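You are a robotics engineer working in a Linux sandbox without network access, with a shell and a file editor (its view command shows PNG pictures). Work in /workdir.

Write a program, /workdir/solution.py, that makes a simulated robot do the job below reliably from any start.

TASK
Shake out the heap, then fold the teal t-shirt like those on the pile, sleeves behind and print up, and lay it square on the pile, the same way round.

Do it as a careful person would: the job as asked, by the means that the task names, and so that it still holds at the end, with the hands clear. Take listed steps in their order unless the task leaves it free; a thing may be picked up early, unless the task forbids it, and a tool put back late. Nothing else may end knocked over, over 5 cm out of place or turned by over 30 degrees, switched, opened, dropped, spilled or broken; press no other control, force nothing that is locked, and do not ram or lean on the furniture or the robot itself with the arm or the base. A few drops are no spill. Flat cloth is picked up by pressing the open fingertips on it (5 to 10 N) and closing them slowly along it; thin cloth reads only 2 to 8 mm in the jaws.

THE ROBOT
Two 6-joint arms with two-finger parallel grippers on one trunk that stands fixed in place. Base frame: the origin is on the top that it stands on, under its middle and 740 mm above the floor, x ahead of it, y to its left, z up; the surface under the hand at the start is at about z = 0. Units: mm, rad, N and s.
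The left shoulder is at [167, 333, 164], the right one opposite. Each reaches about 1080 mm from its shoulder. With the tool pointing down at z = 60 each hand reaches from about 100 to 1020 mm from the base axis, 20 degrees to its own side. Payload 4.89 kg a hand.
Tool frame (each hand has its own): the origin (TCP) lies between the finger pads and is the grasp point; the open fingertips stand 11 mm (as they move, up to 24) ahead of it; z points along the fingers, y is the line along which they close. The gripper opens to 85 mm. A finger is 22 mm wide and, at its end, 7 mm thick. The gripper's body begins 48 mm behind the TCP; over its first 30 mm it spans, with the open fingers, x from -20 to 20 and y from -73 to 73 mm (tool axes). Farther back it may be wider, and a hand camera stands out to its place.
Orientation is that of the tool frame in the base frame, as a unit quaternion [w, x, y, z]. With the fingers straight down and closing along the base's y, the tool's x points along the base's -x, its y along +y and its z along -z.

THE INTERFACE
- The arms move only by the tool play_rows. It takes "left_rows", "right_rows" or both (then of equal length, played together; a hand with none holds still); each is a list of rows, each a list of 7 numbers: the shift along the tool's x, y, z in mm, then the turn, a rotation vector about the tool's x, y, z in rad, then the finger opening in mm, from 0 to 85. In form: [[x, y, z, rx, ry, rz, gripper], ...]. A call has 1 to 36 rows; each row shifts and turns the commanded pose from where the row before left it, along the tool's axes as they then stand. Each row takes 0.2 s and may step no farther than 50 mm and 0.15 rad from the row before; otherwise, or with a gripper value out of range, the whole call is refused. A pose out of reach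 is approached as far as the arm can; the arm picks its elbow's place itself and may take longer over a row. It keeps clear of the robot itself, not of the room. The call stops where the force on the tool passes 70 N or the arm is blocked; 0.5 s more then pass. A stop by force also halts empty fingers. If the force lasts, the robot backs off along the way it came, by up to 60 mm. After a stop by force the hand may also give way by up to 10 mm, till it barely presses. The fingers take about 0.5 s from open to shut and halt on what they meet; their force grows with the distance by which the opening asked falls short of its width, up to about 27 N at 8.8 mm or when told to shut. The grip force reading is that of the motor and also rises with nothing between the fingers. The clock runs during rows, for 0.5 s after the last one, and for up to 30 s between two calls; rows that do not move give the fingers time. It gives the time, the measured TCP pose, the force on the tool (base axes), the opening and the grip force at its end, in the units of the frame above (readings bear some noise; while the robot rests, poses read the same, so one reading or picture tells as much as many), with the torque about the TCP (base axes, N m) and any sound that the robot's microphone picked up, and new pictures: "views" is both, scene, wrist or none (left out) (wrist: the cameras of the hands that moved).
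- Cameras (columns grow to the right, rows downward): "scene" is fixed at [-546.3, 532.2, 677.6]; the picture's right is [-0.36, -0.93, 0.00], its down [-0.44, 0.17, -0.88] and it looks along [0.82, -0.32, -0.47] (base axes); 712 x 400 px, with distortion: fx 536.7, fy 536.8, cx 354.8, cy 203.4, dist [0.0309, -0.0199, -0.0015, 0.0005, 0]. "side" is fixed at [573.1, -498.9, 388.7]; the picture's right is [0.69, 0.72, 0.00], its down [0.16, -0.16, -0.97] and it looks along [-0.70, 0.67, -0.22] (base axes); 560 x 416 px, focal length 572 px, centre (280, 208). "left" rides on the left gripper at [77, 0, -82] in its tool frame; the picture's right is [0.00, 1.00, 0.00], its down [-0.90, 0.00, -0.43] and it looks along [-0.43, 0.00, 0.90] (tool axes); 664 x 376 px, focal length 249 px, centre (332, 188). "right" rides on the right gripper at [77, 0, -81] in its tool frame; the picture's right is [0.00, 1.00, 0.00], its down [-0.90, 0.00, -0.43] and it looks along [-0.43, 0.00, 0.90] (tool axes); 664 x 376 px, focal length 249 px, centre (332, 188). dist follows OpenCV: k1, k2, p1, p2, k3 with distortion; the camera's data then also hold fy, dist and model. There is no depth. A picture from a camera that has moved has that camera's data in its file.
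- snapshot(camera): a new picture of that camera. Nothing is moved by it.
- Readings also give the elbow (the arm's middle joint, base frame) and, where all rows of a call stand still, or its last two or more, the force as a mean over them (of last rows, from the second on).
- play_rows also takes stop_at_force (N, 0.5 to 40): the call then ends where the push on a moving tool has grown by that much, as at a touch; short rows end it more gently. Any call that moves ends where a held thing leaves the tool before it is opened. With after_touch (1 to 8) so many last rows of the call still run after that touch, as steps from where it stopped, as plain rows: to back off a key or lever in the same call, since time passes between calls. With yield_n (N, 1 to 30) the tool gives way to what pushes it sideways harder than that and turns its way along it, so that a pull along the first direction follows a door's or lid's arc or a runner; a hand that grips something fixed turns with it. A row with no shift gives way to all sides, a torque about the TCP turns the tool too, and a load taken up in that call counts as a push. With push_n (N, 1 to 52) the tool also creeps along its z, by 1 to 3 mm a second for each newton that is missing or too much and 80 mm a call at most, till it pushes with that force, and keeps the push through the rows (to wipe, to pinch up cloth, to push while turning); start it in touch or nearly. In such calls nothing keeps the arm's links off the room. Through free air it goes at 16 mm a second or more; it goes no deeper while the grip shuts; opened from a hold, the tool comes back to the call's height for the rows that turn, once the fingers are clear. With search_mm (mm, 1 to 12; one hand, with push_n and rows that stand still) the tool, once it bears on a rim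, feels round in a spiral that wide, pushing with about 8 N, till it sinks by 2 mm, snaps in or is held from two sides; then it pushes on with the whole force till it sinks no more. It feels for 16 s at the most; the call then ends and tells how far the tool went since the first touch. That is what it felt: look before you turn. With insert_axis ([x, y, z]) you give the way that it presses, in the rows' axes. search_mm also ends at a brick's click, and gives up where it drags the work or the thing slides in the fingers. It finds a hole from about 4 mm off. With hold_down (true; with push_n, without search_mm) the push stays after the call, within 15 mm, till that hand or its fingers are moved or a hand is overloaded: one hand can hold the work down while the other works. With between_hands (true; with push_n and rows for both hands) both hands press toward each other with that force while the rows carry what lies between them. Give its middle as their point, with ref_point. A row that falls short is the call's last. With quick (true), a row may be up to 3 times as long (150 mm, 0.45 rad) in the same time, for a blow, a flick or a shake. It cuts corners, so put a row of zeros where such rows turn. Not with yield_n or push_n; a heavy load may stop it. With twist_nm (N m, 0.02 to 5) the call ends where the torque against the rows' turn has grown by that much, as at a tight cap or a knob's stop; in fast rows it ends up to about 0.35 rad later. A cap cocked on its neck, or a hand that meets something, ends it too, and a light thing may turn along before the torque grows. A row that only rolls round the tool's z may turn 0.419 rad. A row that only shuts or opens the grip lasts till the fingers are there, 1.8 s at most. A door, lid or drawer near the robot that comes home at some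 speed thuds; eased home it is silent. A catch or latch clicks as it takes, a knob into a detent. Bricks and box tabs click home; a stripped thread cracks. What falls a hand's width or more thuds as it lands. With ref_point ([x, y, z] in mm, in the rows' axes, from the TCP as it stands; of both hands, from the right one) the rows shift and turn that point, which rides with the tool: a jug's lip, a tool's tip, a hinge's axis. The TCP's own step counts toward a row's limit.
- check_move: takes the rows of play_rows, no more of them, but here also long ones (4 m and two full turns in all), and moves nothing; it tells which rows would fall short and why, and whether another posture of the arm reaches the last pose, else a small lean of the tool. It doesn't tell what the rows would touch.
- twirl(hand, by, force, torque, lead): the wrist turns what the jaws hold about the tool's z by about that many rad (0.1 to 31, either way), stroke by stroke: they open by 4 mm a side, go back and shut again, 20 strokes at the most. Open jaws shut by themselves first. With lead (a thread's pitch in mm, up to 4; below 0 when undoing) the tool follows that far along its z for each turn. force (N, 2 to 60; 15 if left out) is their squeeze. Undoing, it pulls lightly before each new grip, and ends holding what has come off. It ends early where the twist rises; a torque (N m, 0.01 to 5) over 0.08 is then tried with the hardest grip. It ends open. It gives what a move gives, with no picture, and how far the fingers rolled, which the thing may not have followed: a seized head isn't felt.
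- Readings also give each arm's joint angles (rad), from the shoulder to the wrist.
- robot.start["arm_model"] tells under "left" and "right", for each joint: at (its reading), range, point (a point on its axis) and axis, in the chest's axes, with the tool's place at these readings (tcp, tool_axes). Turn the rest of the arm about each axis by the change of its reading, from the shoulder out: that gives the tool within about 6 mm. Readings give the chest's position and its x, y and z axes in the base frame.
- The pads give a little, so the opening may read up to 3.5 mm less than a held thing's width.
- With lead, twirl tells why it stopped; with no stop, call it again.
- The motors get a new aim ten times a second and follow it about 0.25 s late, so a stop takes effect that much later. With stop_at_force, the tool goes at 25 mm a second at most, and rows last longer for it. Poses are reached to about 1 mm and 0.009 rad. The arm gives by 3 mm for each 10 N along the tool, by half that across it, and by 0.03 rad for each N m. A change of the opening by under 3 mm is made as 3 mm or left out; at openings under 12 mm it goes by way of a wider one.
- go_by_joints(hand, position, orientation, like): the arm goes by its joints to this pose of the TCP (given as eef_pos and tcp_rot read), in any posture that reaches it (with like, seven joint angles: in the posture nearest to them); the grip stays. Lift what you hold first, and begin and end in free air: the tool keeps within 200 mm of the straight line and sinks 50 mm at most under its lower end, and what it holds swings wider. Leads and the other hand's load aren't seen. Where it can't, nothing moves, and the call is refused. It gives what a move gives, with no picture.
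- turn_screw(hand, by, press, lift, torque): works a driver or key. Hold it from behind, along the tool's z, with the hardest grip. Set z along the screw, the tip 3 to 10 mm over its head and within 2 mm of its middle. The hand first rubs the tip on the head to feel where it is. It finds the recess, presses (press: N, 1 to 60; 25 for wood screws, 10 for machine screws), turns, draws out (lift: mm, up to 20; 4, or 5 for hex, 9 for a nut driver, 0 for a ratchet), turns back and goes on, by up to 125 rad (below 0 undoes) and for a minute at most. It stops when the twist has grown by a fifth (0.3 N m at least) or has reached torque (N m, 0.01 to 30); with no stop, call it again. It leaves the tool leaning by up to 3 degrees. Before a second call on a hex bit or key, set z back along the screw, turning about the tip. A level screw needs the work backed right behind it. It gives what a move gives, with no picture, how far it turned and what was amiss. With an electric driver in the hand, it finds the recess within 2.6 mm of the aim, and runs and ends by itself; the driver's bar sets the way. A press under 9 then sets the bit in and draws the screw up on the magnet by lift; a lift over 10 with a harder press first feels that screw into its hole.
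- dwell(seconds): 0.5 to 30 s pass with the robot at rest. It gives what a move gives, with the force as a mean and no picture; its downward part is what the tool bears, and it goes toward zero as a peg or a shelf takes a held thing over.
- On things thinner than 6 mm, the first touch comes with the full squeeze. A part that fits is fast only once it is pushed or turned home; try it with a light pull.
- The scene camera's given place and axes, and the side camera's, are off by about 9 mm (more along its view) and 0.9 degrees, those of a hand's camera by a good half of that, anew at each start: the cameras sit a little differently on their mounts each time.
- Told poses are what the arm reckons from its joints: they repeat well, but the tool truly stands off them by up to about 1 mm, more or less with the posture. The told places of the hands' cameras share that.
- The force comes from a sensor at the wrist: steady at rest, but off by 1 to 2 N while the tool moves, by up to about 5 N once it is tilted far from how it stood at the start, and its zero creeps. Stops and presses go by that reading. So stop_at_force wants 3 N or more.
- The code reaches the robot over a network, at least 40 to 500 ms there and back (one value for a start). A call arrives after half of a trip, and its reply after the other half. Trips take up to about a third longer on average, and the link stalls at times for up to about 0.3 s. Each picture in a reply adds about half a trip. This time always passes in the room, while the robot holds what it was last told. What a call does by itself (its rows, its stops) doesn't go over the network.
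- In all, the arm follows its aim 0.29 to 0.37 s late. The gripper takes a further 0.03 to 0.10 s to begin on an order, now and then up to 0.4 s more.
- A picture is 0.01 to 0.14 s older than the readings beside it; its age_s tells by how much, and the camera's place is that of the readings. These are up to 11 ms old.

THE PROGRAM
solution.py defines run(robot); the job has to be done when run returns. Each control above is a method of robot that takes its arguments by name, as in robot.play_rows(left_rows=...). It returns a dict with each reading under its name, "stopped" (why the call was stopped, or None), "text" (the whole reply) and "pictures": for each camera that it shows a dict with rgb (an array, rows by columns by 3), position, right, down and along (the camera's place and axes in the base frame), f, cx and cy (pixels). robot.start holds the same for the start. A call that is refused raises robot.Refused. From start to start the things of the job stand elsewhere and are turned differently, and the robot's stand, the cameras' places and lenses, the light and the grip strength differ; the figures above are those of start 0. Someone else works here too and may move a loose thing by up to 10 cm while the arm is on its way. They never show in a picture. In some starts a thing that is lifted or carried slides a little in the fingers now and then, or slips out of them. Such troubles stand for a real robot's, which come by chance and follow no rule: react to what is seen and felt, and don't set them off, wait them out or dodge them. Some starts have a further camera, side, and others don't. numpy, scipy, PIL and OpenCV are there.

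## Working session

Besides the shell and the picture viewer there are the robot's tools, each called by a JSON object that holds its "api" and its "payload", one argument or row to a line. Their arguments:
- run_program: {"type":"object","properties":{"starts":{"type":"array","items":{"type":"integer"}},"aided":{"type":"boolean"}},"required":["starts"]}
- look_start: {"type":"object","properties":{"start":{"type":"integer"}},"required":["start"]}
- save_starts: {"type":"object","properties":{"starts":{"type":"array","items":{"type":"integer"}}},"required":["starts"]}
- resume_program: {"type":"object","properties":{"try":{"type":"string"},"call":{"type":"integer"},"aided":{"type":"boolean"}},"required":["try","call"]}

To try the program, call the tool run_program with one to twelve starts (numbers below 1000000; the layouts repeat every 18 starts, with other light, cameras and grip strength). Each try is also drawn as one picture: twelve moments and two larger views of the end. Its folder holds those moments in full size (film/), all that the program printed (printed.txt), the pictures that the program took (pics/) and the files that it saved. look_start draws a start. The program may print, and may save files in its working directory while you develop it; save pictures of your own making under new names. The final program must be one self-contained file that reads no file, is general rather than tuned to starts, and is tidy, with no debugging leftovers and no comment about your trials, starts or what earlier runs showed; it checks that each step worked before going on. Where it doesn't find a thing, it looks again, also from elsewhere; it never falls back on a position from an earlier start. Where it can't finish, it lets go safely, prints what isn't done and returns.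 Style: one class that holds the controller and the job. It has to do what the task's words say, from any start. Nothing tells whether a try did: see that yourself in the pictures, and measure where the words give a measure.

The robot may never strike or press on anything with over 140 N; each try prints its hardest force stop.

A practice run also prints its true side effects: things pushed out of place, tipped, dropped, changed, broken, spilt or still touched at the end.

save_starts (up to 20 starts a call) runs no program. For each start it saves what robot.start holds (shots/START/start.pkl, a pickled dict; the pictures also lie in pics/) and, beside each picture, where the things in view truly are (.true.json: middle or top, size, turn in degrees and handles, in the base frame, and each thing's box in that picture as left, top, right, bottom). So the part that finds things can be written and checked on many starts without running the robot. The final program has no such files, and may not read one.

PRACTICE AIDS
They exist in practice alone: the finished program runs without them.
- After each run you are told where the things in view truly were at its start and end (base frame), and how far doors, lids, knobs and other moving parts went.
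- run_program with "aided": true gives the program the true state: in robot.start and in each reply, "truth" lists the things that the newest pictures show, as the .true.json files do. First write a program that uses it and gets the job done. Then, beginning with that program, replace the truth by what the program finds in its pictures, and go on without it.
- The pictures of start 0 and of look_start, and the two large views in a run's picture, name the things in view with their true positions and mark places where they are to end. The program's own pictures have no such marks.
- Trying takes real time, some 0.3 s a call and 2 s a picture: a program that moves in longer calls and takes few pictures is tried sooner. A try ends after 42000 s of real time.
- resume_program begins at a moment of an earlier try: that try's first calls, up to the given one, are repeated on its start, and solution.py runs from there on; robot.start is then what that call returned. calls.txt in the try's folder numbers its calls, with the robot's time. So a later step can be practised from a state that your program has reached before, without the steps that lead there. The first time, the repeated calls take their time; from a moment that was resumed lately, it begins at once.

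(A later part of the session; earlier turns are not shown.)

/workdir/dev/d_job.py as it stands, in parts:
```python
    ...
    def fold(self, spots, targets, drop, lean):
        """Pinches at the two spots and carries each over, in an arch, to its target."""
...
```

View /workdir/tmp/b.png

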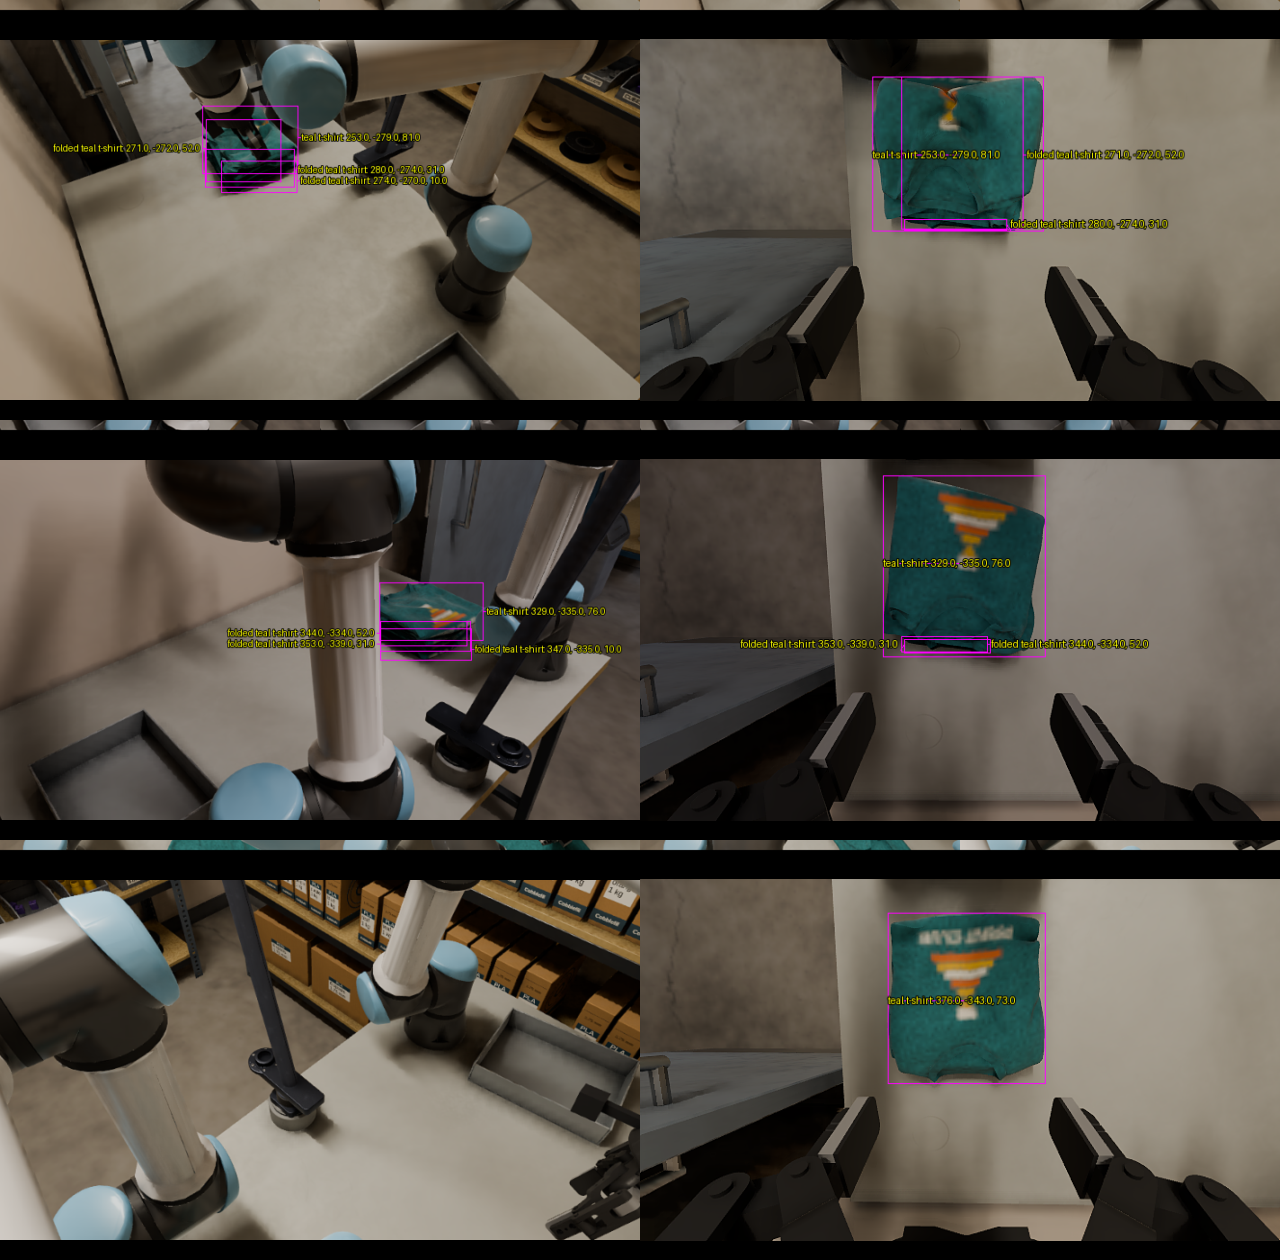

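View /workdir/tmp/a.png

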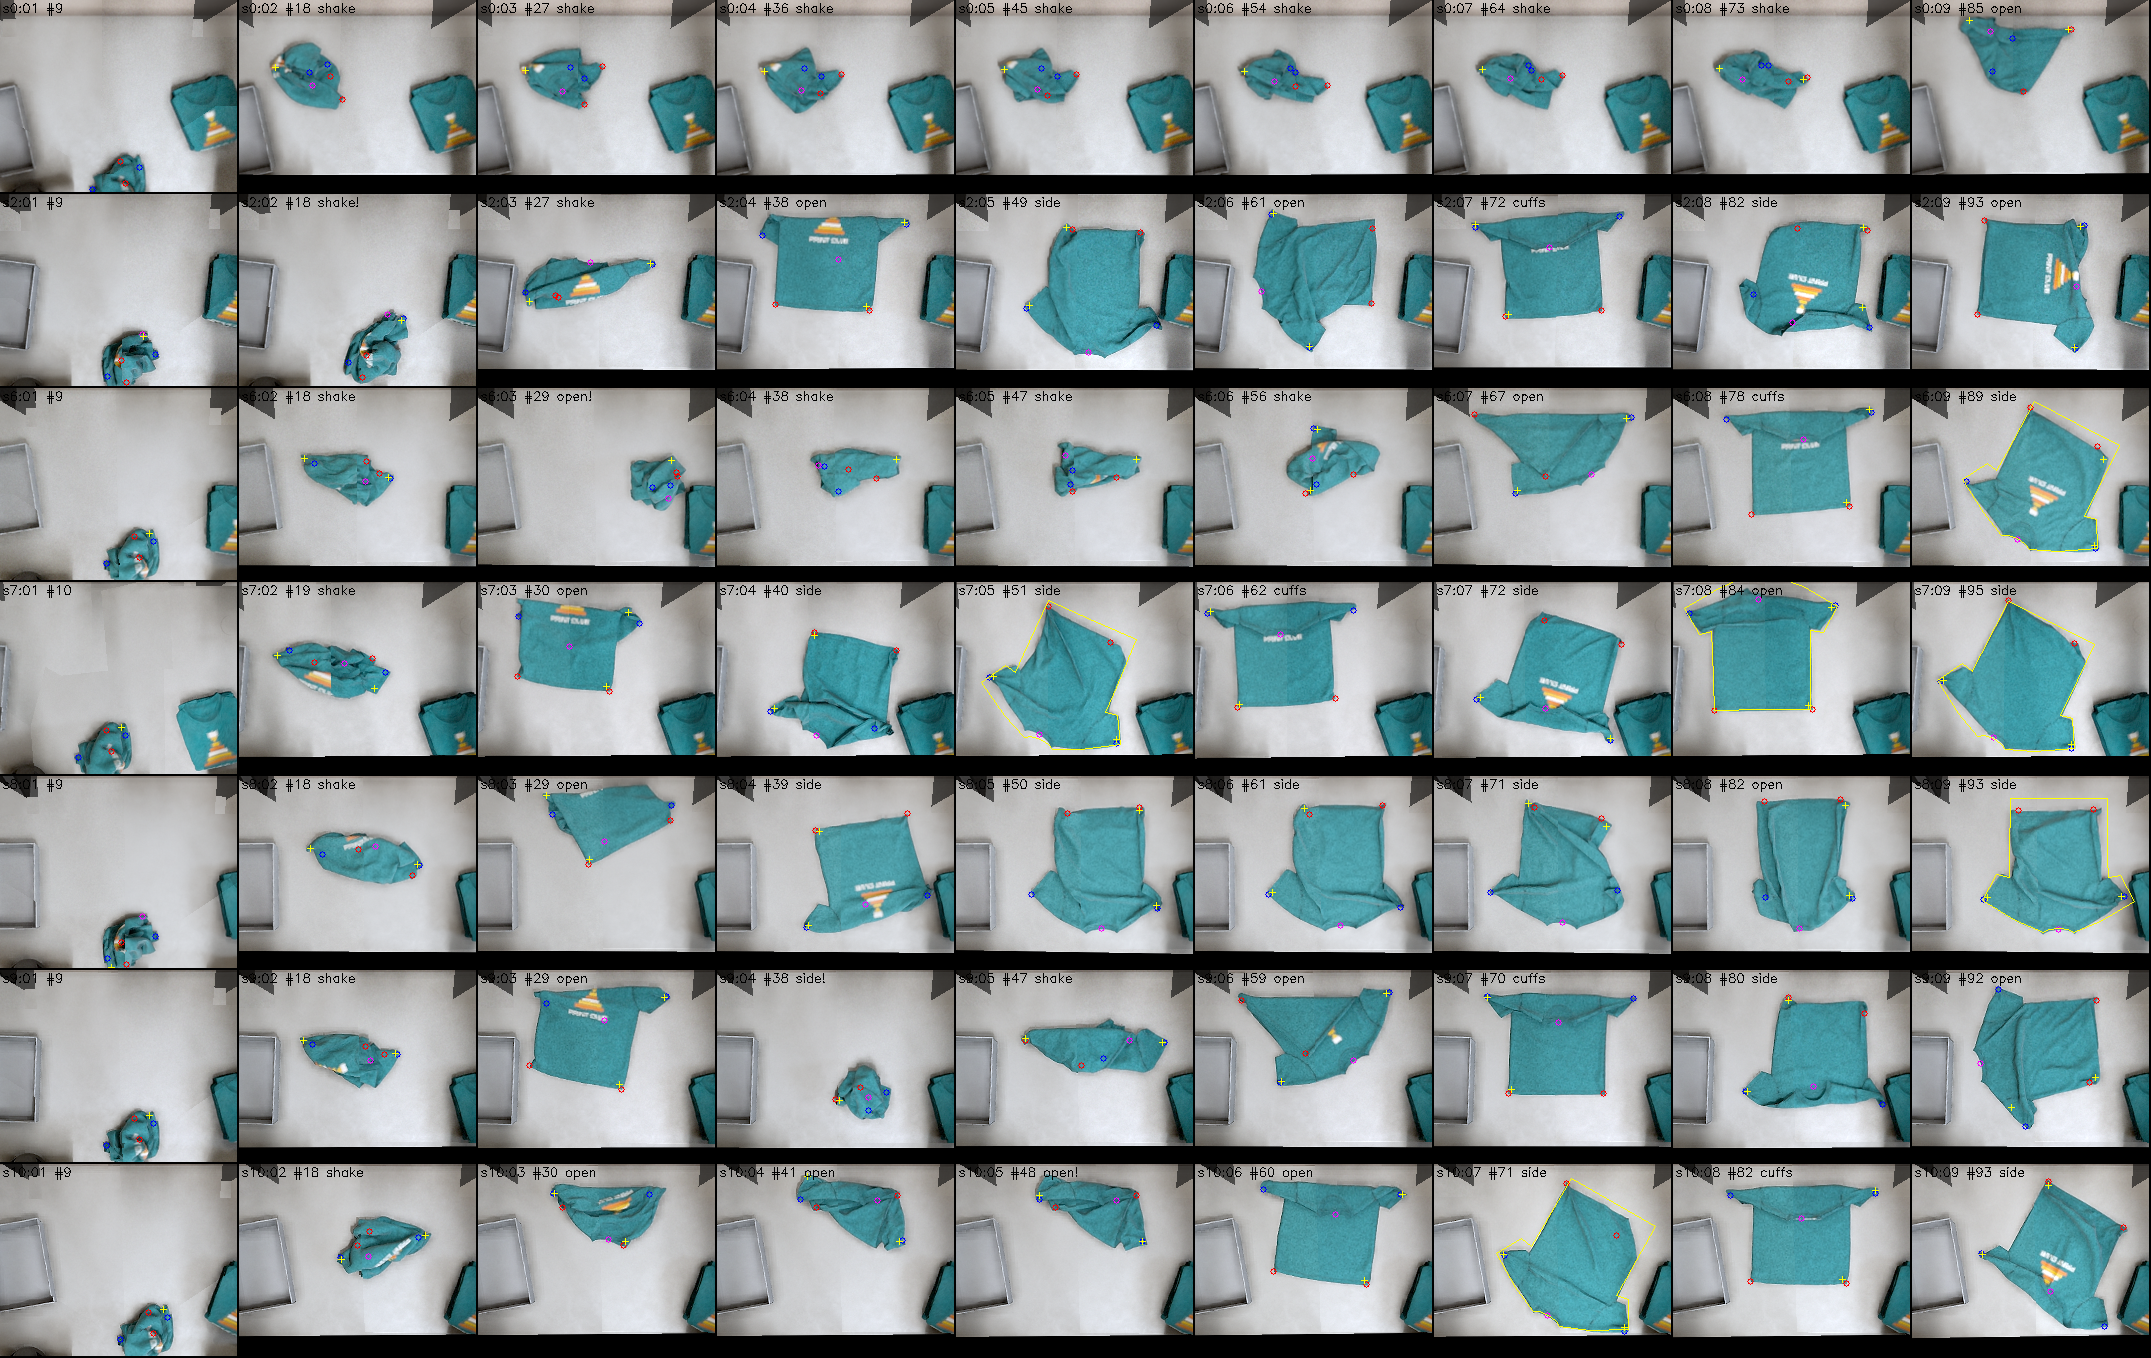

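```bash
cd /workdir
XR="(270,780)" YR="(-260,460)" python3 dev/looks.py tmp/a.png 4 1.5 runs/015_start7:7,8,6,3 runs/015_start3:4,6,9 runs/015_start9:7 runs/015_start10:6,8 runs/015_start11:6,9 runs/015_start2:4,7 runs/015_start6:8 runs/015_start4:3; sed -n '/dump 7/,/dump 8/p' runs/015_start7/log.txt | cut -c1-200
```

```text
dump 7 side
LOOK area 145848.0 open 0.8 top 33.0 ink 771
sleeves []
hem None
>> open_further
PINCH ('right', [225, -115, 0, 47, -16, -17, 0]) ('left', [376, 352, 0, 83, 0, 0, 0])
#74 t=178.1 w=5106  l:[376.3,351.4,21.3,82.9,-0.3,-0.2] F[0.2,-0.4,0.5] M[0.07,0.03,0.02] g38.3 r:[225,-117.4,25.7,46.7,-16.3,-17.7] F[0.2,0.4,-0.1] M[-0.07,0.03,0.01] g38.0
   T [[566,-156,3],[652,121,2],[366,366,5],[219,-116,9]] [336,117,10] 0.8 33.0
#75 t=179.7 w=5129 stopped in row 4 (right hand): the force l:[376.9,352.4,10.6,82.9,0,0.0] F[0.2,-0.2,-0.3] M[0.04,0.02,0.0] g38.3 r:[226,-115.8,15,46.6,-16.2,-17.8] F[0.3,0.4,0.0] M[-0.07,0.04,0.01]
   T [[566,-156,3],[652,121,2],[366,366,4],[219,-116,9]] [336,117,10] 0.8 33.0
#76 t=180.9 w=5153 stopped in row 2 (right hand): the force l:[376.8,352.2,9.5,82.9,0,0.0] F[0.2,-0.6,-0.3] M[0.08,0.04,-0.01] g38.3 r:[226.1,-115.4,14.3,46.6,-16.3,-17.6] F[0.3,0.2,-0.1] M[-0.05,0.03
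   T [[566,-156,3],[652,121,2],[366,366,4],[219,-116,9]] [336,117,10] 0.8 33.0
#77 t=183.3 w=5224  l:[376.1,352.5,2.4,82.3,0.3,0.2] F[0.7,0.4,4.4] M[0.03,0.02,0.01] g2.6 r:[221,-118.1,6.3,46.8,-16.6,-17.1] F[1.3,1.3,5.2] M[-0.07,0.05,0.03] g2.6
   T [[566,-156,3],[652,121,2],[377,366,1],[214,-126,8]] [336,117,10] 0.8 31.0
#78 t=186.0 w=5337  l:[440,425.4,506.4,92.3,-0.1,0.1] F[-0.1,-0.4,-1.0] M[0.01,-0.03,-0.03] g2.6 r:[440.5,-59.7,507.1,102.1,-0.1,-0.3] F[-0.2,1,-0.3] M[-0.1,-0.02,-0.06] g2.6
   T [[497,-4,143],[482,339,135],[438,431,501],[443,-69,505]] [466,189,439] 0.2 537.0
#79 t=188.7 w=5440 stopped in row 5 (left hand): the force  l:[440.2,460.9,506.3,92.3,-0.2,-0.0] F[-0.6,-2.2,-0.3] M[-0.07,-0.09,-0.01] g2.6 r:[441.3,-96.7,507.4,102.6,0,-0.2] F[0.3,2.7,-0.4] M[-0.05,
   T [[459,4,158],[438,344,158],[439,462,504],[444,-106,505]] [475,177,470] 0.2 532.0
#80 t=190.3 w=5506  l:[439.9,460.4,505.9,92.3,-0.1,0.1] F[0,-2.8,-0.1] M[0.02,0,-0.01] g2.6 r:[440.1,-96.4,507.9,102.6,0.1,-0.1] F[0,2.6,-0.3] M[-0.03,-0.01,-0.04] g2.6
   T [[455,5,157],[431,345,156],[439,462,504],[443,-106,505]] [451,176,458] 0.1 532.0
run 510 of 470
#82 t=196.4 w=5765  l:[680,456.2,13.9,91.8,-0.8,-0.5] F[-0.2,-2,-0.9] M[0.04,0.02,-0.01] g2.6 r:[679.2,-92.9,10.7,102.5,0,-0.2] F[0,1.8,-0.3] M[-0.07,0.03,-0.03] g2.6
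   T [[318,17,2],[333,368,10],[679,457,12],[681,-102,8]] [714,180,1] 0.8 42.0
#83 t=199.2 w=5818  l:[691.5,463.4,57.8,91.8,-0.8,-0.5] F[0.3,0.6,0.2] M[-0.07,0.05,-0.01] g28.7 r:[690.5,-101.8,56,102.5,0,-0.2] F[0.1,0.6,-0.1] M[-0.07,0.01,-0.02] g28.7
   T [[331,18,2],[327,371,10],[677,462,10],[706,-64,2]] [727,212,2] 0.8 32.0
#84 t=201.2 w=5821  l:[450.9,322.7,490.6,-0,-8.7,0.5] F[0.2,0.2,-0.4] M[-0.04,0.05,0.0] g85.1 r:[451.4,42.3,491.5,-0.1,-8.6,0.4] F[0,0.4,0.0] M[-0.04,0,-0.01] g85.1
   T [[331,18,2],[327,371,10],[677,462,10],[706,-64,2]] [727,212,2] 0.8 32.0
dump 8 open
```

```bash
cd /workdir; ls; wc -l dev/*.py
```

```text
dev
dev_011
pics
runs
shots
solution.py
start0
tmp
   433 dev/a_arm.py
   259 dev/b_see.py
   131 dev/base.py
   139 dev/c_shirt.py
   371 dev/core.py
   284 dev/d_job.py
    63 dev/dev.py
    12 dev/e1.py
    13 dev/e2.py
    31 dev/e3.py
    78 dev/e4.py
    28 dev/e5.py
   107 dev/e6.py
    15 dev/e7.py
    30 dev/fake.py
    21 dev/hooks.py
    33 dev/kin.py
    43 dev/looks.py
    13 dev/mont.py
    26 dev/viz.py
    23 dev/x1.py
    22 dev/x2.py
  2175 total
```

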